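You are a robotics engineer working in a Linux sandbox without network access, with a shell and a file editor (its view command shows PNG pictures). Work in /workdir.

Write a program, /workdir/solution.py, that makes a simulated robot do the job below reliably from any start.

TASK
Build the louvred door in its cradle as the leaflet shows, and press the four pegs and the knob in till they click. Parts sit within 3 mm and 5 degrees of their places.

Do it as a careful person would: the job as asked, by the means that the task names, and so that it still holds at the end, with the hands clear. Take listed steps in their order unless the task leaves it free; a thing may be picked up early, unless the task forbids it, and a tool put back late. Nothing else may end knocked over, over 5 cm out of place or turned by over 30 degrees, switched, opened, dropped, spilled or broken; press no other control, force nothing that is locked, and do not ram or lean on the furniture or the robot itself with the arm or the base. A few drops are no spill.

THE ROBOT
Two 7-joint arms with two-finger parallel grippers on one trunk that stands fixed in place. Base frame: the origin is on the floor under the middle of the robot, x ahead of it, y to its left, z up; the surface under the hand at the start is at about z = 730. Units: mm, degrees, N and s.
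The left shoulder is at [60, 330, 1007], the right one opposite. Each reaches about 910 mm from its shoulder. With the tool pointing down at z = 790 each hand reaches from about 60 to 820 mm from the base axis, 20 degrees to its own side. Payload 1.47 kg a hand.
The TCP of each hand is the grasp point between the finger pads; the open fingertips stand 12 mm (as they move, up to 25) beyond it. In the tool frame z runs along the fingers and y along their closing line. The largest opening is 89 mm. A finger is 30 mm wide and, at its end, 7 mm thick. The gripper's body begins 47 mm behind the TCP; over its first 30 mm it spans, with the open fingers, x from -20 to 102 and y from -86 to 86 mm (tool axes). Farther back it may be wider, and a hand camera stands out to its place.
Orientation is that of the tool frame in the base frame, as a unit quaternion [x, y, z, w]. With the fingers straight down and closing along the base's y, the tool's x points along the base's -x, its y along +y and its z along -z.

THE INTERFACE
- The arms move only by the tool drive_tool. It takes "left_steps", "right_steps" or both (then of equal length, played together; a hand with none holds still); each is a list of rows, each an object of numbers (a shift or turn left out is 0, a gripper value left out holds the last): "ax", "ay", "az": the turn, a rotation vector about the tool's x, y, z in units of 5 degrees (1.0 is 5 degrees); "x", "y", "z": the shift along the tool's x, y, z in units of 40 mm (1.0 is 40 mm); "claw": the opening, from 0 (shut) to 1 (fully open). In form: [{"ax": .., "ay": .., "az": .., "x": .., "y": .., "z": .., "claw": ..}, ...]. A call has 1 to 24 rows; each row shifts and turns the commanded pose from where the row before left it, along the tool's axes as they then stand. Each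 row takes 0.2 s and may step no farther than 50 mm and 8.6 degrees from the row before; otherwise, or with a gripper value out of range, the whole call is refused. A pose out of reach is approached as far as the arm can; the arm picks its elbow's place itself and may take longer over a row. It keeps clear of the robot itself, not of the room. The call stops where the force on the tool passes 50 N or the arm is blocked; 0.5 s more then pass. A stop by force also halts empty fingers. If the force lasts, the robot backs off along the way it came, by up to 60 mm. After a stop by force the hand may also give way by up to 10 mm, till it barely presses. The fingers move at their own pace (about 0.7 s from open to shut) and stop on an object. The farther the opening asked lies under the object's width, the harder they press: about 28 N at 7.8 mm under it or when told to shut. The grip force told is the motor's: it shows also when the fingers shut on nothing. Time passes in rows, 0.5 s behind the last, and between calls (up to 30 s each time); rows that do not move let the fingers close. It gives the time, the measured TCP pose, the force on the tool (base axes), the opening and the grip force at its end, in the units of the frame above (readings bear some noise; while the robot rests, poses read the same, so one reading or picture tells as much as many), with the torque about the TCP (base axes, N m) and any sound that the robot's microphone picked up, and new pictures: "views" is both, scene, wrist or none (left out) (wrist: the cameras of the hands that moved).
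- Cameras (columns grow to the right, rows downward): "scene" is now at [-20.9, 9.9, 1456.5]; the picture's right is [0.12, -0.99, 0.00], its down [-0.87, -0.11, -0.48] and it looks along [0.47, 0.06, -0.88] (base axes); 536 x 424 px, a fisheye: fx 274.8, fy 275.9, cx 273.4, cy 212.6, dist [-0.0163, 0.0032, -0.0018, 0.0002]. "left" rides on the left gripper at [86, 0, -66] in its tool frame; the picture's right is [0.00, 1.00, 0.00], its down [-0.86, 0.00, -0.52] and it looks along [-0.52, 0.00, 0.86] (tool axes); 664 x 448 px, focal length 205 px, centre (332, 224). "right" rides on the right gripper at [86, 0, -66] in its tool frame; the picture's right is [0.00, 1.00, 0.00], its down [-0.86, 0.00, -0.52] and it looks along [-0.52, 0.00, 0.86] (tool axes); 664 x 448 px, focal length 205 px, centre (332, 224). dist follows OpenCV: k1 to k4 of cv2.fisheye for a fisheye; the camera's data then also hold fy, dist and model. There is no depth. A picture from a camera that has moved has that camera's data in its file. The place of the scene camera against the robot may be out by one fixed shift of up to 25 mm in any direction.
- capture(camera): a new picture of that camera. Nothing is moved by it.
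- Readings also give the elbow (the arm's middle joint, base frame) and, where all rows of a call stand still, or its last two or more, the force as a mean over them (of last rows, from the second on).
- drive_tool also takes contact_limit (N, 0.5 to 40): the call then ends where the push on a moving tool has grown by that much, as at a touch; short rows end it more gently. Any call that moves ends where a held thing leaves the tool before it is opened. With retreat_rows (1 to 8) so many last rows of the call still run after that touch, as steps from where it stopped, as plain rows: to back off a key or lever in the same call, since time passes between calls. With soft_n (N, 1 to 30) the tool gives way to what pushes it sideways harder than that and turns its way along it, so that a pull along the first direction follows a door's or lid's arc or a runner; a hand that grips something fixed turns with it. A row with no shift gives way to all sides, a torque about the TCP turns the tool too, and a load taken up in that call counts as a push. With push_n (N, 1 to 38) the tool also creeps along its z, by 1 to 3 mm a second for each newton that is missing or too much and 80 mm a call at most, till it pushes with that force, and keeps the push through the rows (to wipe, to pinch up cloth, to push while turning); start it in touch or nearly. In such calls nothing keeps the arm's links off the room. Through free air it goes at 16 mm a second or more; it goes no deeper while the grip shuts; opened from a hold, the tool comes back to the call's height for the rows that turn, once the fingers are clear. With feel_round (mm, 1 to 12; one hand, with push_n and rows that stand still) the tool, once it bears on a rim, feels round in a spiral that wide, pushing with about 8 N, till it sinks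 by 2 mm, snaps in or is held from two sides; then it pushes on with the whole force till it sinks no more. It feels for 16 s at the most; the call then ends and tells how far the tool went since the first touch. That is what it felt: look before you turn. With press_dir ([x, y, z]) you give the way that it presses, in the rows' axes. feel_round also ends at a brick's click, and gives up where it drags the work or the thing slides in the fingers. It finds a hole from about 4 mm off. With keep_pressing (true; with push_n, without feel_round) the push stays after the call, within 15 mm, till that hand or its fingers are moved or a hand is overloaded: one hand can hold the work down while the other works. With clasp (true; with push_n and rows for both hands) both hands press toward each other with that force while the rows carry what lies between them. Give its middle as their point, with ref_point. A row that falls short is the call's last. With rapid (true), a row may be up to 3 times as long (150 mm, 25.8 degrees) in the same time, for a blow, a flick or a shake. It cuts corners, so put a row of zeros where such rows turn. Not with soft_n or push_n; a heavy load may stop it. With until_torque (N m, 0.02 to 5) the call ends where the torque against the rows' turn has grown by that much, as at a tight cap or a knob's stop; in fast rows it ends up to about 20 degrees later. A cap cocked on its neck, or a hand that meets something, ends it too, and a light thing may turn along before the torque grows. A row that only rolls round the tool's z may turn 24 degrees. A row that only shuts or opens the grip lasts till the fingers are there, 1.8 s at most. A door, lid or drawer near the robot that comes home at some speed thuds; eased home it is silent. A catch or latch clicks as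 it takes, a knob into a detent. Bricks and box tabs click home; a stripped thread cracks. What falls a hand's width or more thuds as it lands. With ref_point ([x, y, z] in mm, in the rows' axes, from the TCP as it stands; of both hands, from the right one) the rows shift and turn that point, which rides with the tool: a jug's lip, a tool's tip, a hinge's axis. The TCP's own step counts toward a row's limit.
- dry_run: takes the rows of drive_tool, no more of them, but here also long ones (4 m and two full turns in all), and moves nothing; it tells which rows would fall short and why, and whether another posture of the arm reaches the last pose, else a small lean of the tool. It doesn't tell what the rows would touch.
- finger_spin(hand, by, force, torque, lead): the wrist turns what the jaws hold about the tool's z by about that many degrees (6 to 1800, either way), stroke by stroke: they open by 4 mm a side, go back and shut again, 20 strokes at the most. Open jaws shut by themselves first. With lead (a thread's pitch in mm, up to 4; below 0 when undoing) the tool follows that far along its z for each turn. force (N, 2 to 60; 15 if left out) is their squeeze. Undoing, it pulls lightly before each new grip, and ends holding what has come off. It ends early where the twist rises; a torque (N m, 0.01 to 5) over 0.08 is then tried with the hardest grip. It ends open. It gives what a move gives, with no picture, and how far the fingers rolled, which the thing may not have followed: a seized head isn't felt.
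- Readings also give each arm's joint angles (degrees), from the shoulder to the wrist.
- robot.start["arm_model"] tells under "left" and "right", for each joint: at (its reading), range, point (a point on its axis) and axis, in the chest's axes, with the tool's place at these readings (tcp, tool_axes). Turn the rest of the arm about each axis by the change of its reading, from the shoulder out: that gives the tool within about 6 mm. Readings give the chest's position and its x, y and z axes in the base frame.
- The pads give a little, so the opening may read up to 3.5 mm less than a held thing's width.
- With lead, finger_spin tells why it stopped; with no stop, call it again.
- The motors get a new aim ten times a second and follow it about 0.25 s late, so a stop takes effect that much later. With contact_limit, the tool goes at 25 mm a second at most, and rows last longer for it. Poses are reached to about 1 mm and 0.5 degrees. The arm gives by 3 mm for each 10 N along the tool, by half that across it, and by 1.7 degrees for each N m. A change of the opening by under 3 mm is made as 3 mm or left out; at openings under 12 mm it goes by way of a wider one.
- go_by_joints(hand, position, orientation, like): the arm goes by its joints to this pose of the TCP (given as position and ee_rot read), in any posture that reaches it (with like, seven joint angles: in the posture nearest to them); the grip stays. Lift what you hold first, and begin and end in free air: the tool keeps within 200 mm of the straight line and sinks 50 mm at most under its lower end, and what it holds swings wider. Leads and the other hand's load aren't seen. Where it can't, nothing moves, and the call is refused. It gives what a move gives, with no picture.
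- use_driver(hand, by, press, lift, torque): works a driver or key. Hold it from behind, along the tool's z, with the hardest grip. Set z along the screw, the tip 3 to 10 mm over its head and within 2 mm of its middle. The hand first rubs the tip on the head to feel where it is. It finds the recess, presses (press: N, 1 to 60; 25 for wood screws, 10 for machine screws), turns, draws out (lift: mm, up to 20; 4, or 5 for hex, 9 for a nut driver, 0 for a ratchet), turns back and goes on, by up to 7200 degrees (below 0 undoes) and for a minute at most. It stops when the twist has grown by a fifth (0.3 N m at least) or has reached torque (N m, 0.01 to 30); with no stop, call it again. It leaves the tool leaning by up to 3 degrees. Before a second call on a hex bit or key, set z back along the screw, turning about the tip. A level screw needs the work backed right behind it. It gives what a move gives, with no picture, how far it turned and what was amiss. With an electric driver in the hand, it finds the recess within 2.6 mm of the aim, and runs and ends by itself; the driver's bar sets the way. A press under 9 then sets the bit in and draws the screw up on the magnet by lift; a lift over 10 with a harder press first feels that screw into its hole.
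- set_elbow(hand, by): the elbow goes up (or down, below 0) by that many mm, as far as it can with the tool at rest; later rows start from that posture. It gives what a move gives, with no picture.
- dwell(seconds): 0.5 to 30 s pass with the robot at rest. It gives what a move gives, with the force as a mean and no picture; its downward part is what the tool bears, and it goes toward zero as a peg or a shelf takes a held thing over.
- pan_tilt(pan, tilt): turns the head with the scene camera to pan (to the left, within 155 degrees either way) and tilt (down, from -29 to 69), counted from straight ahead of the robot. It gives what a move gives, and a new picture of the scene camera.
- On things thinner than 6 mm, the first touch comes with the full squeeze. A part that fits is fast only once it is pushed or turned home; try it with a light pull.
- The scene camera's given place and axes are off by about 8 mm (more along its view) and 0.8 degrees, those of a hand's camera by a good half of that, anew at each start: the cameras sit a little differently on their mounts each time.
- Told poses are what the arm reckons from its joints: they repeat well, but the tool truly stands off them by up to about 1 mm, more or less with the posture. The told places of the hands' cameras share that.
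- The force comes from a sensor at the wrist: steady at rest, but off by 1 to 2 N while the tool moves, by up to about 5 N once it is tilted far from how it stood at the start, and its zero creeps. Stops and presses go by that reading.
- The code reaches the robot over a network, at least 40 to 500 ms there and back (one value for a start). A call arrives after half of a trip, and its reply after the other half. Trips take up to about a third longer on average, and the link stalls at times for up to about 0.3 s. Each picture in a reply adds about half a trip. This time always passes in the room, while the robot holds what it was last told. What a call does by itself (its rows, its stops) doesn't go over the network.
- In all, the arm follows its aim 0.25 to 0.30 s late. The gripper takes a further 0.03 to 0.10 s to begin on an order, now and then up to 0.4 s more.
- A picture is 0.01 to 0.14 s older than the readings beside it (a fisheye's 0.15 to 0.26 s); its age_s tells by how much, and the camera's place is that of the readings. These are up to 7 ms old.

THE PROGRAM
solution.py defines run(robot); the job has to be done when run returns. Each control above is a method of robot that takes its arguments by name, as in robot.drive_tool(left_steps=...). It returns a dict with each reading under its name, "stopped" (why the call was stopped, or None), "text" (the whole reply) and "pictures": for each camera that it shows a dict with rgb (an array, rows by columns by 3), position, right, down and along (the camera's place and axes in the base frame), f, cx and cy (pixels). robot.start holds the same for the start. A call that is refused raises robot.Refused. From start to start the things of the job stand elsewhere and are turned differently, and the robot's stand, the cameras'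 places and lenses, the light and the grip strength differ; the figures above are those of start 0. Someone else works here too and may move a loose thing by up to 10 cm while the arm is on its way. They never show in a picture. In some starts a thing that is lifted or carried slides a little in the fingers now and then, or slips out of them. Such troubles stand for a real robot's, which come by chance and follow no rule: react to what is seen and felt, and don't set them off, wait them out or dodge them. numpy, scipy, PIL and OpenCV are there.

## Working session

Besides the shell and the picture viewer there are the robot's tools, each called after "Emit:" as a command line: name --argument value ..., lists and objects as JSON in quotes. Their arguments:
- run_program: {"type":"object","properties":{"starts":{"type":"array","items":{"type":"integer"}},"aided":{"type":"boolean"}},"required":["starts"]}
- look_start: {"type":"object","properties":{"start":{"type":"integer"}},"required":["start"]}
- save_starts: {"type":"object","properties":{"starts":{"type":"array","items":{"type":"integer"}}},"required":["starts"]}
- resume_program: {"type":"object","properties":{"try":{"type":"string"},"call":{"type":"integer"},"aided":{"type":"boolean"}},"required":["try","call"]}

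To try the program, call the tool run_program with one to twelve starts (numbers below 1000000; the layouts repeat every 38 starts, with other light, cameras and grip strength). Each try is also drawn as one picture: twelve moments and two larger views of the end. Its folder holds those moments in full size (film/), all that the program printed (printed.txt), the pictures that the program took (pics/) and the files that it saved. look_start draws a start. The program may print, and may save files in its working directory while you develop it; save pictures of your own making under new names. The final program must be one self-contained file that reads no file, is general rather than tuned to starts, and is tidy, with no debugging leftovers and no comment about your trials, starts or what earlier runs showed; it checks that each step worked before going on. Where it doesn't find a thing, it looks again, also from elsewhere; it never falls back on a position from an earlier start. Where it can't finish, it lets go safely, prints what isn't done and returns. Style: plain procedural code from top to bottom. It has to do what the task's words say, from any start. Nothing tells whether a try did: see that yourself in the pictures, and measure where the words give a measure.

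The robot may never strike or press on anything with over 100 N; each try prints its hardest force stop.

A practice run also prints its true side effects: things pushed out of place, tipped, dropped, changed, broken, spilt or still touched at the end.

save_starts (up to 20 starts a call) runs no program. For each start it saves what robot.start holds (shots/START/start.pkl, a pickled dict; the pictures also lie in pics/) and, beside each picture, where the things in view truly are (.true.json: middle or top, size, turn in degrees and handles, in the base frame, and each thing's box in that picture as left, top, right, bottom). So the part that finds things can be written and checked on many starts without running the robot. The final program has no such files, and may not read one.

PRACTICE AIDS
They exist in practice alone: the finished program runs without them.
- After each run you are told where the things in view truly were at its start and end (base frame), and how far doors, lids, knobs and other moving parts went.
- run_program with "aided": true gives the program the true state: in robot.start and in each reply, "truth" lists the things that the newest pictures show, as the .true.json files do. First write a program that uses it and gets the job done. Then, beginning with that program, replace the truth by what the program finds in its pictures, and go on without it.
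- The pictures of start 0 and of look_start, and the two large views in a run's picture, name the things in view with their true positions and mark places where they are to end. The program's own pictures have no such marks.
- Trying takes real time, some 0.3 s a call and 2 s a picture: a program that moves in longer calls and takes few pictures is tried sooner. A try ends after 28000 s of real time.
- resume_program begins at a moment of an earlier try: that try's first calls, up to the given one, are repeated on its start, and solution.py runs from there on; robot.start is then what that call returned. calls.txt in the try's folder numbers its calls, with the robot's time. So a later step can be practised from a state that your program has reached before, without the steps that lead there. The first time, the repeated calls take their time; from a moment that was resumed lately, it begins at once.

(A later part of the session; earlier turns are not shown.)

```bash
cd /workdir; cat src/10_head.py; cat src/50_plan.py
```

```text
"""Builds the louvred door in its cradle: hinge stile, rails, slats, knob stile, four pegs, knob.

The hand cameras find every part by fitting edge models to their pictures. Grasps and arm paths are
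searched against a box model of the bench, and each part is looked at again once it is let go.
Lengths are mm, angles degrees, poses 4 x 4 matrices in the base frame.
"""
import itertools
from contextlib import suppress

import cv2
import numpy as np
from scipy.sparse.csgraph import dijkstra
from scipy.spatial import cKDTree
from scipy.spatial.transform import Rotation

HANDS = ('left', 'right')
TABLE = 730.0
BENCH = np.array([[150., -620, 722], [900, 700, 1050]])     # the space in which parts are looked for
X, Y, Z = np.eye(3)

THINGS = []     # the known things: kind and pose, with grip while held and seat once built in
CLUTTER = []    # boxes around things that are no part of the job
MOUNT = {}      # hand -> camera pose in the tool frame
GREY = {}       # hand -> the bench's colour in that camera
ARM = {}        # hand -> kinematic model
GRASPS = {}     # kind of part -> the ways to hold it
STATE = {}      # the robot and its last readings
RANDOM = np.random.default_rng(0)


class Trouble(Exception):
    """A step did not go as planned."""


# ---------------------------------------------------------------- geometry

def turn(vector):
    vector = np.asarray(vector, float)
    return Rotation.from_rotvec(vector.reshape(-1, 3), degrees=True).as_matrix().reshape(vector.shape + (3,))


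def turn_of(R):
    return Rotation.from_matrix(R).as_rotvec(degrees=True)


def frame(R=np.eye(3), p=(0, 0, 0)):
    R, p = np.asarray(R, float), np.asarray(p, float)
    T = np.zeros(np.broadcast_shapes(R.shape[:-2], p.shape[:-1]) + (4, 4))
    T[..., :3, :3], T[..., :3, 3], T[..., 3, 3] = R, p, 1
    return T


def shift(vector):
    return frame(p=vector)


def spin(vector):
    return frame(turn(vector))


def twist(six):
    return frame(turn(six[..., 3:]), six[..., :3])


def inverse(T):
    R = np.swapaxes(T[..., :3, :3], -1, -2)
    return frame(R, -(R @ T[..., :3, 3:])[..., 0])


def apply(T, points):
    return points @ np.swapaxes(T[..., :3, :3], -1, -2) + T[..., None, :3, 3]


def norm(v):
    return np.linalg.norm(v, axis=-1)


def unit(v):
    return v / np.maximum(norm(v), 1e-9)[..., None]


def heading(T):
    return np.degrees(np.arctan2(T[..., 1, 0], T[..., 0, 0]))


def pointing(yaw, pitch=0):
    """A tool that points down, turned by yaw and with its fingers swung forward by pitch."""
    return turn(yaw * Z) @ turn((180 - pitch) * Y)


# ---------------------------------------------------------------- arms and paths

ROOM = np.array([((150, -900, 600), (1100, 900, TABLE)), ((-200, -470, 600), (180, 470, 765)), centred(100, 100, 765, 1500),
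                 ((-15, 255, 765), (135, 405, 1080)), ((-15, -405, 765), (135, -255, 1080))], float)
JOINT_RANGE = np.array([[-165, -75, -165, 40, -166, -85, -168], [165, 105, 165, 170, 166, 150, 168]])


def load_arms(start):
    chest = frame(np.array(start['chest axes']).T, start['chest position'])
    for hand in HANDS:
        at, axis, point, tcp, axes = (np.array(start['arm_model'][hand][key]) for key in ('at', 'axis', 'point', 'tcp', 'tool_axes'))
        ARM[hand] = dict(at=at, axis=unit(axis @ chest[:3, :3].T), point=apply(chest, point),
                         tool=chest @ frame(turn(turn_of(axes.T)), tcp))


def reading(hand, name):
    return np.array(STATE['readings'][f'{hand}_{name}'], float)


def tool_pose(hand):
    return frame(Rotation.from_quat(reading(hand, 'ee_rot')).as_matrix(), reading(hand, 'position'))


def other(hand):
    return HANDS[1 - HANDS.index(hand)]


def held():
    return [t for t in THINGS if 'grip' in t]


def forward(hand, q):
    """For rows of joint angles: the tool's pose, each joint's axis and a point on that axis."""
    arm = ARM[hand]
    R = turn((q - arm['at'])[..., None] * arm['axis'])
    joints = frame(R, arm['point'] - (R @ arm['point'][..., None])[..., 0])
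    links = np.stack(list(itertools.accumulate(joints.swapaxes(0, 1), np.matmul)), 1)
    axes = (links[..., :3, :3] @ arm['axis'][..., None])[..., 0]
    return links[:, -1] @ arm['tool'], axes, apply(links, arm['point'][:, None])[:, :, 0]


def solve(hand, goals, q, rounds, lever=300):
    """Joint angles near q that bring the tool to the goals, and what is left of the way, in mm at that lever."""
    for _ in range(rounds):
        tool, axes, points = forward(hand, q)
        turns = np.radians(turn_of(goals[:, :3, :3] @ tool[:, :3, :3].swapaxes(1, 2)))
        error = np.c_[goals[:, :3, 3] - tool[:, :3, 3], lever * turns]
        J = np.concatenate([np.cross(axes, tool[:, None, :3, 3] - points), lever * axes], 2)
        step = np.degrees(J @ np.linalg.solve(J.swapaxes(1, 2) @ J + 300 * np.eye(6), error[..., None]))[..., 0]
        q = q + step * 25 / np.maximum(abs(step).max(1, keepdims=True), 25)
        q[:, 3] = np.clip(q[:, 3], *JOINT_RANGE[:, 3])
    return q, norm(error)


def arm_solids(hand, q):
    """The boxes of hand, forearm and load for rows of joint angles. The load may have slid down."""
    tool, _, points = forward(hand, q)
    parts = [solids(tool, gripper_boxes(float(reading(hand, 'grip_width')))),
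             solids(line_frames(points[:, 3], points[:, 4], Z), np.array([centred(100, 100, 0, 400)]))]
    return joined(parts + [solids(shift(-slide * Z) @ tool @ t['grip'], SHAPES[t['kind']]['boxes'])
                           for t in held() if t['hand'] == hand for slide in (0, 18)])


def hard_solids(*ignored):
    return joined([solids_of(without(*ignored, *held())), solids(np.eye(4), ROOM)])


def clutter_solids():
    return solids(np.eye(4), np.reshape(CLUTTER, (-1, 2, 3)))


def strain(q):
    """A cost for postures that are twisted, near a joint's end or with the wrist straight."""
    margin = np.minimum(q - JOINT_RANGE[0], JOINT_RANGE[1] - q)
    cost = np.exp(-np.maximum(margin, 0) / 7).sum(1) * 3 + np.exp(-(q[:, 5] / 15) ** 2) + (q[:, 2] / 60) ** 2 + (q[:, 4] / 120) ** 2
    return np.where(margin.min(1) >= 0, cost, np.inf)


def postures(hand, legs):
    """For each series of tool poses, the easiest posture in which to begin it, and its cost."""
    shoulder, way = ARM[hand]['point'][0], ARM[hand]['axis'][0, 2]
    wrist = apply(legs[:, 0], -247 * Z[None])[:, 0] - shoulder
    seeds = np.array([[-swivel, 0, swivel, 100, 0, 70, roll] for swivel in (0, -40, 40) for roll in (-90, 90)], float)
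    q = (seeds + way * np.degrees(np.arctan2(wrist[:, 1], wrist[:, 0]))[:, None, None] * np.eye(7)[0]).reshape(-1, 7)
    goals = legs.repeat(len(seeds), 0)
    q = first = (solve(hand, goals[:, 0], q, 22)[0] + 180) % 360 - 180
    cost = np.zeros(len(q))
    for k in range(legs.shape[1]):
        q, error = solve(hand, goals[:, k], q, 5)
        cost = np.maximum(cost, np.where(error < 1, strain(q), np.inf))
        forearm = [part[..., 16:17, :, :] if part.ndim > 2 else part[16:17] for part in arm_solids(hand, q)]
        cost += np.where(clearance(forearm, hard_solids())[:, 0] < 12, np.inf, 0)
    cost = (cost + abs(first - reading(hand, 'joint angles')).max(1) / 400).reshape(len(legs), -1)
    return first.reshape(len(legs), -1, 7)[np.arange(len(legs)), cost.argmin(1)], cost.min(1)


def waypoints(hand, ends, scatter):
    """Postures above and behind the direct way between two postures, with scatter also on a way with the hand high up."""
    lifts = np.array([(0, 0, 45), (0, 0, 100), (0, 0, 170), (-60, 0, 30), (-60, 0, 130), (-130, 0, 80)])
    q = ends[0] + np.array([0, 0.3, 0.7, 1])[:, None] * (ends[1] - ends[0])
    if scatter:
        q = np.r_[q, q + RANDOM.uniform(0.4, 1, (4, 1)) * (np.array([0, -9, 0, 112, 0, 76, 0]) - q) * (0, 1, 1, 1, 1, 1, 0)]
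    q = q.repeat(len(lifts), 0)
    goals = shift(np.resize(lifts, (len(q), 3)) + RANDOM.normal(0, scatter, (len(q), 3))) @ forward(hand, q)[0]
    q = solve(hand, goals, q, 10, 80)[0]
    return q[np.isfinite(strain(q))]


def find_path(hand, goal, refused):
    """The postures through which to go by joints, so that arm and load keep clear of everything, but for refused legs."""
    ends = np.array([reading(hand, 'joint angles'), goal])
    frames, half = arm_solids(other(hand), reading(other(hand), 'joint angles')[None])
    avoid = joined([hard_solids(), clutter_solids(), (frames[0], half + 10)])
    end_solids = arm_solids(hand, ends)
    end_gaps, nodes = clearance(end_solids, avoid), ends

    def is_free(q, margin):
        movers, places = arm_solids(hand, q), forward(hand, q)[0][:, :3, 3]
        gone = norm(movers[0][:, None, :, :3, 3] - end_solids[0][..., :3, 3])
        needed = np.minimum(margin, (end_gaps - 1.5 + gone * (margin - 6) / 80).min(1))
        bulge = norm(places - np.linspace(places[0], places[-1], len(q))).max()
        sink = places[[0, -1], 2].min() - places[:, 2].min()
        return bulge < 160 and sink < 35 and np.all(clearance(movers, avoid) >= needed)

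    for margin, scatter in ((18, 0), (16, 40), (12, 60), (9, 80), (6, 80))[len(refused) > 1:]:
        nodes = np.concatenate([nodes, waypoints(hand, ends, scatter)])
        nodes = np.array([q for k, q in enumerate(nodes) if k < 2 or is_free(q[None], margin)])
        turns = abs(nodes[:, None] - nodes)
        costs, passed = 1.3 + turns.max(2) / 55 + turns.sum(2) / 400, set()
        for start, end in refused:
            costs[np.ix_(abs(nodes - start).max(1) < 15, abs(nodes - end).max(1) < 15)] = np.inf
        for _ in range(250):
            before, route = dijkstra(costs, indices=0, return_predecessors=True)[1], [1]
            while route[0] > 0:
                route.insert(0, before[route[0]])
            if route[0] < 0:
                break
            for a, b in set(zip(route, route[1:])) - passed:
                if not is_free(np.linspace(nodes[a], nodes[b], int(turns[a, b].max() / 1.5) + 3), margin):
                    costs[a, b] = costs[b, a] = np.inf
                    break
                passed.add((a, b))
            else:
                return nodes[route[1:]]
    raise Trouble('no free path')


# ---------------------------------------------------------------- grasps

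# For each kind: how deep it sits in its seat, how deep it is pushed before it is let go, and with what force.
FITS = {'hinge stile': (11.3, 11.3, 7), 'knob stile': (24, 24, 9), 'rail': (24, 13, 6), 'slat': (18, 9, 6),
        'peg': (22, 14, 4.5), 'knob': (10, 8, 4.5)}
HOVER, LIFT, STAND_OFF = 60, 48, 28
EASY, TIGHT, RASH = 12, 21, 45      # costs of plans: taken at once, better with more room made first, never taken
SIDEWAYS = frame(np.array([Z, X, Y]).T)


def grip_sites(kind):
    """Pairs of faces to hold a part by, as frames with y along the closing line, half sizes and contact points."""
    model, sites = SHAPES[kind], []
    for box in model['boxes'][-1:] if model['round'] else model['boxes']:
        for axes in [SIDEWAYS] if 'stile' in kind else [np.eye(4), spin(90 * Z)][:2 - model['round']]:
            half = abs((box[1] - box[0]) @ axes[:3, :3]) / 2
            across = [0] if model['round'] else np.arange(1 - half[0], half[0], 2)
            points = list(itertools.product(across, [0], np.arange(1 - half[2], half[2], 2)))
            sites.append((shift(box.mean(0)) @ axes, half, np.array(points), 18 if model['round'] else 4))
    if kind == 'peg':
        sites.append((spin(90 * X), np.array([6, 21, 6]), np.array([[1.5, 0, 0], [-1.5, 0, 0]]), 40))
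    return sites


def grasps_of(kind):
    """The ways to hold a part: tool poses in its frame, with widths, openings, contact points and costs."""
    if kind not in GRASPS:
        found, own = [], solids(np.eye(4), SHAPES[kind]['boxes'])
        for site, (hx, hy, hz), points, area in grip_sites(kind):
            for tilt in range(0, 91, 15):
                across, along = 15.5 * turn(tilt * Z)[:2, 0]
                leads = {9, 12, 15, 22, 30, 42, 2 * hz - 3, 2 * hz - 1.2} if hz < 100 else set()
                leads = [lead for lead in leads if lead < 45] + [hz + along] * int(hz > 30)
                sinks = {hx - 1.2, hx - 4, 9 - hx, 1, 8, 15.5, round(2 * across - 2, 1)}
                tips = frame(turn((180 + tilt) * Y), [(across - sink, 0, hz - lead + along) for lead in leads for sink in sinks])
                local = apply(inverse(tips), points)
                touch = (abs(local[..., 0]) < 14) & (local[..., 2] < (-4 if SHAPES[kind]['round'] else -2.5)) & (local[..., 2] > -36)
                for tip, contact in zip(tips, touch):
                    if contact.sum() * area < 50:
                        continue
                    middle = points[contact].mean(0)
                    spread = np.sqrt(np.mean(norm(points[contact] - middle) ** 2))
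                    cost = 30 / np.sqrt(contact.sum() * area) + 3 / (1 + spread) + abs(apply(inverse(tip), middle[None])[0, 0]) / 20
                    for mirror, side, room in itertools.product((0 * X, X, Y, Z), (0, 180), (8, 3.5)):
                        mirrored = site @ spin(180 * mirror)
                        tool = mirrored @ tip @ spin(side * Z) @ shift(-fingertip(2 * hy) * Z)
                        found.append((tool, 2 * hy, 2 * (hy + room), apply(mirrored, middle[None])[0], cost + 4 / room))
        grasps = dict(zip(('tool', 'width', 'opening', 'contact', 'cost'), map(np.array, zip(*found))))
        gaps_to_part = clearance(hand_solids(grasps['tool'], grasps['width'] + 3), own)
        fine = (gaps_to_part[:, :6].min(1) > 1) & (gaps_to_part[:, 6:].min(1) > 4)
        for back in (15, 30):
            fine &= clearance(hand_solids(grasps['tool'] @ shift(-back * Z), grasps['opening']), own).min(1) > 2
        GRASPS[kind] = {key: value[fine] for key, value in grasps.items()}
    return GRASPS[kind]


def hand_solids(tools, widths):
    distinct_widths, index = np.unique(np.broadcast_to(widths, len(tools)), return_inverse=True)
    return solids(tools, np.reshape([gripper_boxes(width) for width in distinct_widths], (-1, 16, 2, 3))[index])


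def risk(stops, hard):
    """A cost for bringing the hand to a series of stops, each given as tool poses and openings."""
    shape_of_all, clutter = stops[0][0].shape[:-2], clutter_solids()
    tilt = np.degrees(np.arccos(np.clip(-stops[0][0][..., 2, 2], -1, 1))).ravel()
    worst = np.where(tilt < 92, 0, np.inf)
    for tools, widths in stops:
        live = np.flatnonzero(np.isfinite(worst))
        boxes = hand_solids(tools.reshape(-1, 4, 4)[live], np.broadcast_to(widths, shape_of_all).ravel()[live])
        gap = clearance(boxes, hard, 14)
        fingers, body = gap[:, :4].min(1), gap[:, 4:].min(1)
        free = (fingers > -1) & (body > -1)
        fingers, body, to_clutter = fingers[free], body[free], clearance((boxes[0][free], boxes[1][free]), clutter, 20).min(1)
        cost = 2 * np.exp(-fingers / 2) + 5 * np.exp(-body / 4) + 20 * ((fingers < 0.3) | (body < 2.5))
        cost += np.where(to_clutter > 0, 25 * np.exp(-abs(to_clutter) / 5), np.inf)
        worst[live[free]], worst[live[~free]] = np.maximum(worst[live[free]], cost), np.inf
    return (worst + (tilt / 60) ** 2).reshape(shape_of_all)


def backed(tools, distance):
    return tools @ shift(-distance * Z)


def equivalents(kind, pose):
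    """The poses that a part cannot be told from; a round one is rolled with its x or z axis upward first."""
    if not SHAPES[kind]['round']:
        return pose @ SHAPES[kind]['flips']
    roll = np.degrees(np.arctan2(pose[2, 1], pose[2, 0]))
    return pose @ spin((roll + np.arange(0, 360, 15))[:, None] * Z)


def weight(kind):
    return 6e-6 * np.prod(SHAPES[kind]['boxes'][:, 1] - SHAPES[kind]['boxes'][:, 0], axis=1).sum()


def sagging(kind, grasps, poses):
    """A cost for holding a part off its middle, for each grasp and pose of the part."""
    return norm((poses[:, :3, :3] @ grasps['contact'].T)[:, :2].transpose(2, 0, 1)) * weight(kind) / 36


def letting_go(width):
    return np.maximum(12.2, width + 6)


def pick_options(part, grasps):
    """For each grasp and each equivalent pose of the part: the tool poses of the pick and their cost."""
    poses = equivalents(part['kind'], part['pose'])[:None if SHAPES[part['kind']]['round'] else 1]
    tools, opening = poses @ grasps['tool'][:, None], grasps['opening'][:, None]
    stops = [(backed(tools, back), opening) for back in (0, 20, HOVER)] + [(tools, grasps['width'][:, None])]
    cost = risk(stops, hard_solids(part)) + sagging(part['kind'], grasps, poses)
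    return np.stack([backed(tools, HOVER), tools, shift(LIFT * Z) @ tools], 2), cost


def mouth_pose(berth, kind):
    """The pose of a part that is about to enter a berth, and the direction out of it."""
    base = berth['owner']['pose']
    way = base[:3, :3] @ berth['way']
    return shift(berth['depth'] * way) @ base @ berth['pose'], way


def place_options(part, grasps, berths):
    """For each grasp and each way into the berths: the tool poses of the placing and their cost."""
    kind, legs, costs = part['kind'], [], []
    for berth in berths:
        mouth, way = mouth_pose(berth, kind)
        poses = equivalents(kind, mouth)
        tools, opening = poses @ grasps['tool'][:, None], letting_go(grasps['width'])[:, None]
        before, inside = shift(STAND_OFF * way) @ tools, shift(-berth['push'] * way) @ tools
        stops = [(backed(inside, back), opening) for back in (0, 20, HOVER)] + [(before, grasps['width'][:, None])]
        sight = unit(poses[:, :3, 3] - (tools @ CAMERA)[..., :3, 3]) @ way
        costs.append(risk(stops, hard_solids(part)) + sagging(kind, grasps, poses) + 1.5 * (1 + sight) * (berth['depth'] > 0))
        legs.append(np.stack([before, inside, backed(inside, HOVER)], 2))
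    return np.concatenate(legs, 1), np.concatenate(costs, 1)


def stretch(hand, legs):
    """A quick guess at the cost of reaching tool poses."""
    distance = norm(backed(legs, 247)[..., :3, 3] - ARM[hand]['point'][0]).max(-1)
    return np.where(distance < 715, np.exp((distance - 690) / 40), np.inf)


def shortlist(costs, groups):
    """The rows and columns of a table's cheapest entries, with one row of each group at most in a column."""
    row, column = np.unravel_index(np.argsort(costs, axis=None)[:np.isfinite(costs).sum()], costs.shape)
    first = np.sort(np.unique(groups[row] * costs.shape[1] + column, return_index=True)[1])[:60]
    return row[first], column[first]


def plan_transfer(part, berths):
    """The best hand and grasp that can both pick a part and put it into one of the berths, or None."""
    grasps = grasps_of(part['kind'])
    picks, pick_costs = pick_options(part, grasps)
    usable = np.isfinite(pick_costs.min(1))
    grasps, picks, pick_costs = {key: value[usable] for key, value in grasps.items()}, picks[usable], pick_costs[usable]
    places, place_costs = place_options(part, grasps, berths)
    turned = np.unique(grasps['tool'][:, :3, :3].round(2) + 0, axis=0, return_inverse=True)[1].ravel()
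    best = None
    for hand in HANDS:
        taking, putting = grasps['cost'][:, None] + pick_costs + stretch(hand, picks), place_costs + stretch(hand, places)
        g, i = shortlist(taking + putting.min(1, keepdims=True), turned)
        guess = np.full(taking.shape, np.inf)
        guess[turned[g], i] = postures(hand, picks[g, i])[1] if len(g) else 0
        g, j = shortlist(putting + (taking + guess[turned]).min(1, keepdims=True), turned)
        if not len(g):
            continue
        i = (taking + guess[turned])[g].argmin(1)
        q, effort = postures(hand, np.concatenate([picks[g, i], places[g, j]]))
        change = abs(q[:len(g)] - q[len(g):]).max(1) / 300 + 0.6 * (hand != STATE['working'])
        cost = taking[g, i] + putting[g, j] + effort[:len(g)] + effort[len(g):] + change
        k = cost.argmin()
        if cost[k] < (best['cost'] if best else np.inf):
            best = dict(part=part, hand=hand, posture=q[k], cost=cost[k], tool=grasps['tool'][g[k]],
                        pose=equivalents(part['kind'], part['pose'])[i[k]],
                        pads=apply(inverse(grasps['tool'][g[k]]), grasps['contact'][g[k], None])[0],
                        width=grasps['width'][g[k]], opening=grasps['opening'][g[k]], place=places[g[k], j[k], 0])
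    return best


def easiest_way(legs, costs):
    """Of several series of tool poses with their costs: the whole cost, hand, posture and number of the best one."""
    best = np.inf, None, None, None
    for hand in HANDS:
        total = costs + stretch(hand, legs) + 0.6 * (hand != STATE['working'])
        options = np.argsort(total)[:min(80, np.isfinite(total).sum())]
        if len(options):
            q, effort = postures(hand, legs[options])
            k = (total[options] + effort).argmin()
            best = min(best, (total[options[k]] + effort[k], hand, q[k], options[k]), key=lambda way: way[0])
    return best


def riders(thing):
    """A thing and the parts that stand on it."""
    on_top = solids(shift(10 * Z) @ thing['pose'], SHAPES[thing['kind']]['boxes'] * (0.9, 0.9, 1))
    return [thing] + [t for t in without(thing) if 'block' in thing['kind'] and clearance(solids_of([t]), on_top).min() < 0]


def plan_shove(thing, move):
    """How the shut fingertips can push a thing over the bench by this much: cost, hand, posture and first tool pose."""
    way, height = unit(move), lowest(thing['kind'], thing['pose']) + (16 if 'block' in thing['kind'] else 1.5)
    leans = turn([0 * X] + [angle * axis for angle in (-35, -18, 18, 35) for axis in (way, np.cross(Z, way))])
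    turns = (leans[:, None] @ [pointing(yaw + np.degrees(np.arctan2(way[1], way[0]))) for yaw in range(0, 360, 45)]).reshape(-1, 3, 3)
    tips = frame(turns, thing['pose'][:3, 3] * (1, 1, 0) + (height + abs(turns[:, 2]) @ (15.5, 7, 0))[:, None] * Z)
    tools = (shift(-np.arange(9, 130, 2.5)[:, None, None] * way) @ backed(tips, fingertip(0))).reshape(-1, 4, 4)
    tools = tools[abs(clearance(hand_solids(tools, 0), solids_of([thing]))[:, :4].min(1) - 3.75) < 1.25]
    ends = shift(move + 4 * way) @ tools
    cost = risk([(backed(tools, back), 0) for back in (0, 20, HOVER)], hard_solids())
    cost += risk([(ends, 0), (backed(ends, HOVER), 0)], hard_solids(*riders(thing))) + 2 * (1 - (tools[:, :3, 1] @ way) ** 2)
    cost, hand, posture, k = easiest_way(np.stack([backed(tools, HOVER), tools, ends], 1), cost)
    return cost, hand, posture, tools[k]
```

```bash
cd /workdir; cat src/60_move.py; cat dev/tail.py
```

```text
# ---------------------------------------------------------------- moving and looking

def command(name, **arguments):
    """Gives the robot an order and keeps its readings. A held part follows the hand."""
    reply = STATE['readings'] = getattr(STATE['robot'], name)(**arguments)
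    for part in held():
        part['pose'] = tool_pose(part['hand']) @ part['grip']
        if reading(part['hand'], 'grip_width') < max(1, part['width'] - 6):
            del part['grip']
            raise Trouble(f"the {part['kind']} slipped out")
    return reply


def glide(hand, goal, step=25, limit=None):
    """Moves the tool straight to a pose, with a limit only till it is pushed back that hard. Tells how far it fell short."""
    relative = inverse(tool_pose(hand)) @ goal
    way, rotation = relative[:3, 3], turn_of(relative[:3, :3])
    count = int(min(24, 1 + max(norm(way) / step, norm(rotation) / 5)))
    shifts = way @ turn(np.arange(count)[:, None] * rotation / count)
    rows = [dict(zip(('x', 'y', 'z', 'ax', 'ay', 'az'), (np.r_[s / 40, rotation / 5] / count).tolist())) for s in shifts]
    command('drive_tool', **{hand + '_steps': rows}, **({'contact_limit': limit} if limit else {}))
    return norm(reading(hand, 'position') - goal[:3, 3])


def glide_freely(hand, goal, step=25, limit=None):
    if glide(hand, goal, step, limit) > 7:
        raise Trouble('the hand was held up')


def set_opening(hand, width):
    return command('drive_tool', **{hand + '_steps': [{'claw': min(1, float(width) / 89)}]})


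def travel(hand, posture):
    """Takes an arm to a posture round all that is known, once the other arm is out of the way."""
    if STATE.get('working') == other(hand):
        park()
    STATE['working'], refused = hand, []
    route = list(find_path(hand, posture, refused))
    while route:
        q = route.pop(0)
        goal = forward(hand, q[None])[0][0]
        try:
            command('go_by_joints', hand=hand, position=goal[:3, 3].tolist(), like=q.tolist(),
                    orientation=Rotation.from_matrix(goal[:3, :3]).as_quat().tolist())
        except STATE['robot'].Refused as refusal:
            refused.append(np.array([reading(hand, 'joint angles'), q]))
            if len(refused) > 8:
                raise Trouble('the arm found no way') from refusal
            route = list(find_path(hand, posture, refused))
            continue
        if norm(reading(hand, 'position') - goal[:3, 3]) > 10:
            raise Trouble('the arm was held up')


def travel_to_any(hand, tools):
    """Takes the tool to whichever of these poses is easiest to reach."""
    q, cost = postures(hand, tools[:, None])
    if not np.isfinite(cost).any():
        raise Trouble('out of reach')
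    travel(hand, q[(cost + abs(q - reading(hand, 'joint angles')).max(1) / 100).argmin()])


def park():
    hand = STATE.get('working')
    if hand:
        side = 1 if hand == 'left' else -1
        travel_to_any(hand, frame(pointing(60 * side), (300, 480 * side, 1130))[None])
        STATE['working'] = None


def look(hand):
    reply = command('drive_tool', **{hand + '_steps': [{}]}, views='wrist')
    return make_view(hand, reply['pictures'][hand], reply)


# Where each hand's camera stands to see the whole bench: x, y and the tool's yaw.
LOOKOUTS = {'left': ((300, 330, 25), (300, 130, 25), (450, 130, 25), (450, 330, 25), (430, 120, 90), (560, 200, 160)),
            'right': ((280, -240, -25), (280, -20, -25), (470, -20, -25), (470, -240, -25), (400, 0, -90), (560, -100, -160))}


def look_over_bench(scatter):
    """Pictures of the whole bench, taken from above all that may stand on it."""
    views, CLUTTER[:] = [], [((200, -700, TABLE), (1000, 700, 975))]
    for hand in HANDS:
        set_opening(hand, 0)
        for x, y, yaw in LOOKOUTS[hand]:
            place = np.array([x, y, 1100]) + RANDOM.uniform(-scatter, scatter, 3) * (1, 1, 0)
            travel_to_any(hand, (frame(pointing(yaw, -15), place) @ shift(-CAMERA[:3, 3]))[None])
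            views.append(look(hand))
    return views


def look_closely(points, height):
    """Pictures from straight above each of these points, by the hand on their side, as low as is safe."""
    hand, views = HANDS[int(points[:, 1].mean() < 100)], []
    set_opening(hand, 0)
    for point in points:
        for rise in (0, 50, 100, 200):
            place = point * (1, 1, 0) + (height + rise) * Z
            tools = frame([pointing(yaw, -10) for yaw in range(0, 360, 45)], place) @ shift(-CAMERA[:3, 3])
            tools = tools[clearance(hand_solids(tools, 0), joined([hard_solids(), clutter_solids()])).min(1) > 19]
            if len(tools) and np.isfinite(postures(hand, tools[:, None])[1]).any():
                with suppress(Trouble):
                    travel_to_any(hand, tools)
                    views.append(look(hand))
                    break
    return views


# ---------------------------------------------------------------- keeping track of things

def built():
    return [t for t in THINGS if 'seat' in t]


def loose(kind):
    return [t for t in all_of(kind) if 'seat' not in t]


def level_door():
    """Sets the cradle flat on the bench and what is built into its seats."""
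    cradle = the('cradle')
    cradle['pose'] = upright(cradle['pose'], TABLE)
    for part in built():
        part['pose'] = cradle['pose'] @ part['seat']


def door_freedoms(shifts=2):
    play = [freedom([t], 0.25, 0.08) if 'stile' in t['kind'] else freedom([t], 0.5, 0.6) for t in built()]
    return [freedom([the('cradle')] + built(), shifts, 0.25)] + play


def fit_all(views, calibrate=False):
    door, others = door_freedoms(), without(the('cradle'), *built(), *all_of('rack'))
    free = door + [freedom([t], (5, 5, 0.7), (0.05, 0.05, 2) if t['kind'] in FIXTURES else 2) for t in others]
    fingers = [freedom(sum(map(fingers_in, views), []), 1e-3, 1e-3)] if calibrate else []
    fit(views, free + fingers, calibrate=calibrate)


def find_fixtures(views, calibration=None):
    """Keeps the cradle and blocks where the pictures still show them, and looks for them otherwise."""
    for kind in FIXTURES:
        for fixture in all_of(kind):
            fit(views, door_freedoms(5) if kind == 'cradle' else [freedom([fixture], (5, 5, 0.1), (0.02, 0.02, 3))])
            if support(views, fixture) < 0.55:
                THINGS[:] = without(fixture)
        search(views, kind, 1 - len(all_of(kind)), 0.3)
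        if not all_of(kind):
            raise Trouble(f'the {kind} was not found')
        level_door()
        if calibration:
            fit_all(calibration, calibrate=True)


def find_parts(views, kinds):
    for kind in kinds:
        if kind in STORES and len(all_of(kind)) < COUNTS[kind]:
            take_stock(views, [kind])
        search(views, kind, COUNTS[kind] - len(all_of(kind)), 0.42)
    for stile in loose('hinge stile') + loose('knob stile'):
        if stile['pose'][:3, 0] @ the('cradle')['pose'][:3, 0] < 0:
            stile['pose'] = stile['pose'] @ spin(180 * Z)


def survey():
    """Finds everything anew. The first time it also finds how the cameras sit."""
    park()
    views, first = look_over_bench(0 if not THINGS else 30), not GREY
    THINGS[:] = [t for t in THINGS if 'seat' in t or t['kind'] in FIXTURES + ('rack',)]
    if first:
        start = STATE['robot'].start
        opened = [make_view(hand, start['pictures'][hand], start) for hand in HANDS]
        calibrate_on_fingers(opened + views[::3])
        for view in views:
            mask_hand(view)
    find_fixtures(views, first and views + opened)
    if first:
        measure_grey(views)
    take_stock(views, STORES)
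    if first:
        fit_all(views + opened, calibrate=True)
    find_parts(views, COUNTS)
    stiles = loose('hinge stile') + loose('knob stile')
    if len(stiles) == 2 and not all_of('rack'):
        THINGS.append(dict(kind='rack', pose=upright((stiles[0]['pose'] + stiles[1]['pose']) / 2, TABLE)))
    map_clutter(views)
    STATE['looked closely'] = False


def survey_closely(kind):
    """Looks for small parts from close by: round their block, and then farther afield while none is found."""
    ring = np.array([(x, y * side, 0) for x, side in ((-1, 1), (1, -1)) for y in (1, 0, -1)])
    block, cradle = the('rail block')['pose'], the('cradle')['pose']
    for number, points in enumerate((apply(block, ring * (95, 120, 0)), apply(cradle, ring * (45, 150, 0) - 130 * X),
                                     apply(block, ring * (45, 170, 0) + 220 * X), apply(cradle, ring * (45, 150, 0) - 260 * X))):
        views = look_closely(points + RANDOM.uniform(-12, 12, points.shape), TABLE + 200)
        if not number:
            THINGS[:] = without(*loose('peg'), *loose('knob'))
            for fixture in FIXTURES[1:]:
                fit(views, [freedom([the(fixture)], (8, 8, 0.1), (0.02, 0.02, 5))], (12, 8, 5, 3))
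        level_door()
        fit_all(views)
        find_parts(views, ('knob', 'peg'))
        if loose(kind):
            break
    clear_clutter(loose('peg') + loose('knob'))
    STATE['looked closely'] = True


# ================= development logging
import pickle, copy, time, traceback, os
np.set_printoptions(precision=1, suppress=True, linewidth=200)
_cmd = open('cmd.txt', 'w'); _out = open('out.txt', 'w'); _log = open('log.pkl', 'wb'); D = dict(n=0, tag='', looks=0)
def note(*a, end=' '): _out.write(' '.join(map(str, a)) + end); _out.flush()
def print(*a): note('\n!!', *a, f"@{D['n']}", end='\n')
def fmt(v): return '(' + ' '.join(f'{x:.1f}' for x in np.ravel(v)) + ')'
def six(T): return np.r_[T[:3, 3], turn_of(T[:3, :3])]
def tilt_of(T): return f"{np.degrees(np.arccos(np.clip(-T[2,2],-1,1))):.0f}"
def _wrap(f):
    name = f.__name__[1:]; inner = globals()[name]
    globals()[name] = lambda *a, **k: f(inner, *a, **k)
@_wrap
def _command(inner, name, **k):
    D['n'] += 1
    try: return inner(name, **k)
    except STATE['robot'].Refused as e: note(f"[refused@{D['n']}]"); _cmd.write(f"REF {k.get('hand')} {np.round(reading(k['hand'], 'joint angles')).tolist()} {np.round(k.get('like', 0)).tolist()} {e}\n"); raise
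    finally:
        r = STATE['readings']; st = r.get('stopped')
        for l in r['text'].split('\n'):
            if 'heard' in l: note('<' + l[:40] + '>')
        if st and 'changed by as much' not in st and not k.get('feel_round'): note(f"[stop@{D['n']} {st[:60]}]")
        if k.get('feel_round'): note('<feel ' + (st or '')[30:60] + '>')
        h = k.get('hand') or ('left' if 'left_steps' in k else 'right'); _cmd.write(f"{D['n']} {r['clock']:.0f} {name[:2]} {h[0]} {fmt(r[h+'_position'])} w{r[h+'_grip_width']} f{fmt(r[h+'_force'])} {k.get('contact_limit','')} {(st or '')[:50]}\n"); _cmd.flush()
        if r.get('truth'): D['truth'] = r['truth']
@_wrap
def _look(inner, hand):
    v = inner(hand); D['view'] = v; D['looks'] += 1
    pickle.dump(dict(n=D['n'], tag=D['tag'], hand=hand, tool=v['tool'], width=v['width'], f=v['f'], centre=v['centre'], told=tool_pose(hand), png=cv2.imencode('.png', v['rgb'])[1],
                     mount=dict(MOUNT), grey=dict(GREY), things=copy.deepcopy([{a: b for a, b in t.items() if a != 'views'} for t in THINGS]), truth=STATE['readings'].get('truth')), _log); _log.flush()
    return v
def stock(): return ' '.join(f"{k[:7]}:{len(all_of(k))}" for k in COUNTS if len(all_of(k)) != COUNTS[k])
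@_wrap
def _survey(inner):
    D['tag'] = 'survey'; t = time.process_time(); inner(); note(f"survey t={STATE['readings']['clock']:.0f} cpu={time.process_time()-t:.0f} cradle{fmt(the('cradle')['pose'][:2,3])}", stock(), end='\n')
@_wrap
def _survey_closely(inner, kind):
    D['tag'] = 'close'; inner(kind); note('close', stock(), [int(100 * t.get('merit', 0)) for t in loose(kind)])
@_wrap
def _pick(inner, plan):
    p = plan['part']; D['tag'] = 'pick ' + p['kind']
    note(f"| {plan['hand'][0].upper()} c{plan['cost']:.0f} w{plan['width']:.0f} t{tilt_of(plan['pose']@plan['tool'])}>{tilt_of(plan['place'])}")
    r = inner(plan); D['tag'] = 'grip ' + p['kind']; note(f"g{reading(plan['hand'],'grip_width'):.1f}" if r else 'replan'); return r
@_wrap
def _lift(inner, part, unloaded):
    r = inner(part, unloaded)
    if not r: note('JAM')
    return r
@_wrap
def _check_part(inner, hand, part):
    try: d = inner(hand, part); note(f"d{d:.1f}"); return d
    finally: note(f"m{100*merit([D['view']], part):.0f}@{D['n']}")
@_wrap
def _check_grip(inner, part, views, wary=1):
    g = part['grip']; inner(part, views, wary); P = shift(part['pads'])
    d = six(inverse(P) @ part['grip'] @ inverse(g) @ P)
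    if abs(d).max() > 1.5: note('h' + fmt(d[[0, 2, 4]]) + f"@{D['n']}")
    m = support(views[-1:], part)
    if m < 0.4: note(f"s{100*m:.0f}@{D['n']}")
_ctl = open('ctl.txt', 'w')
def _where(part, berth):
    mouth, way = mouth_pose(berth, part['kind']); tip = SHAPES[part['kind']]['boxes'][..., 2].min() * Z
    rel = inverse(mouth) @ part['pose'] @ inverse(berth['turned']); e = apply(rel, tip[None])[0] - tip
    return fmt(e * (1, 1, -1)) + (fmt(six(rel)[3:]) if 'stile' in part['kind'] else '')
@_wrap
def _line_up(inner, part, berth, aside):
    n = D['n']; inner(part, berth, aside); _ctl.write(f"{part['kind'][:4]} {part['hand']} {D['n']-n} {aside} {_where(part, berth)}\n"); _ctl.flush()
@_wrap
def _tap(inner, part, berth, aside):
    D['tap'] = 1; r = inner(part, berth, aside); D['tap'] = 0
    note(('T' if r < 1.5 else 't') + _where(part, berth)); return r
@_wrap
def _advance(inner, part, berth, depth, step, limit):
    if D.get('tap') == 2: note('~' + _where(part, berth))
    inner(part, berth, depth, step, limit)
    if D.get('tap'):
        D['tap'] = 2
        if 'stile' in part['kind'] and depth_in(part, berth) < berth['push'] - 1.5: note('~' + _where(part, berth))
@_wrap
def _feel_slide(inner, part, berth):
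    g = part['grip']; inner(part, berth); note('felt' + fmt((part['grip'] - g)[[0, 2], 3]))
@_wrap
def _glide(inner, hand, goal, step=25, limit=None):
    r = inner(hand, goal, step, limit)
    if r > 3 and step != 2 and limit != 4: note(f"short{r:.0f}@{D['n']}")
    return r
@_wrap
def _check_seat(inner, hand, part, seat):
    D['tag'] = 'seat ' + part['kind']
    try: d = inner(hand, part, seat); note(f"p{d:.1f}"); return d
    finally: note(f"m{100*merit([D['view']], part):.0f}@{D['n']}")
@_wrap
def _shove(inner, thing, move, hand, posture, start):
    note(f"| shove {thing['kind'][:4]}{fmt(move[:2])}{hand[0]} t{tilt_of(start)}@{D['n']}"); p = thing['pose'][:3, 3]; inner(thing, move, hand, posture, start); note(fmt((thing['pose'][:3, 3] - p)[:2]))
@_wrap
def _press_home(inner, part):
    note('| press'); inner(part)
@_wrap
def _set_opening(inner, hand, width):
    r = inner(hand, width)
    if width == 0 and reading(hand, 'grip_width') > 44: note(f"{hand[0].upper()} t{tilt_of(tool_pose(hand))} w{reading(hand, 'grip_width'):.1f}/{reading(hand, 'finger_force'):.0f}")
    return r
@_wrap
def _do_step(inner, kind, seat, owner):
    k = [i for i, s in enumerate(STEPS) if s[1] is seat][0]
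    pickle.dump((THINGS, CLUTTER, MOUNT, GREY, {a: b for a, b in STATE.items() if a != 'robot' and a != 'readings'}, ARM, k), open(f"state{D['n']}.pkl", 'wb'))
    note(f"{k} {kind[:7]}@{D['n']}")
    try: inner(kind, seat, owner)
    except Trouble:
        pickle.dump((THINGS, CLUTTER, MOUNT, GREY, {a: b for a, b in STATE.items() if a != 'robot' and a != 'readings'}, ARM, k), open(f"state{D['n']}t.pkl", 'wb')); raise
    note(f"t={STATE['readings']['clock']:.0f}", end='\n')
@_wrap
def _run(inner, robot):
    t = time.time()
    try:
        if RESUME:
            T, C, M, G, S, A, k = pickle.load(open(RESUME, 'rb')); THINGS[:] = T; CLUTTER[:] = C; MOUNT.update(M); GREY.update(G); STATE.update({'looked closely': False, **S}); ARM.update(A)
            for p in built(): p['seat'] = [s[1] for s in STEPS if np.allclose(s[1], p['seat'], atol=2)][0]
            D['n'] = int(RESUME.split('state')[1][:-4]); STATE.update(robot=robot, readings=robot.start); work(STEPS[k:UPTO], None)
        else:
            del STEPS[UPTO:]; inner(robot)
    except Exception: note(traceback.format_exc()[-700:])
    note(f"end t={STATE['readings']['clock']:.0f} real={time.time()-t:.0f} cpu={time.process_time():.0f} looks={D['looks']}", end='\n')
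```

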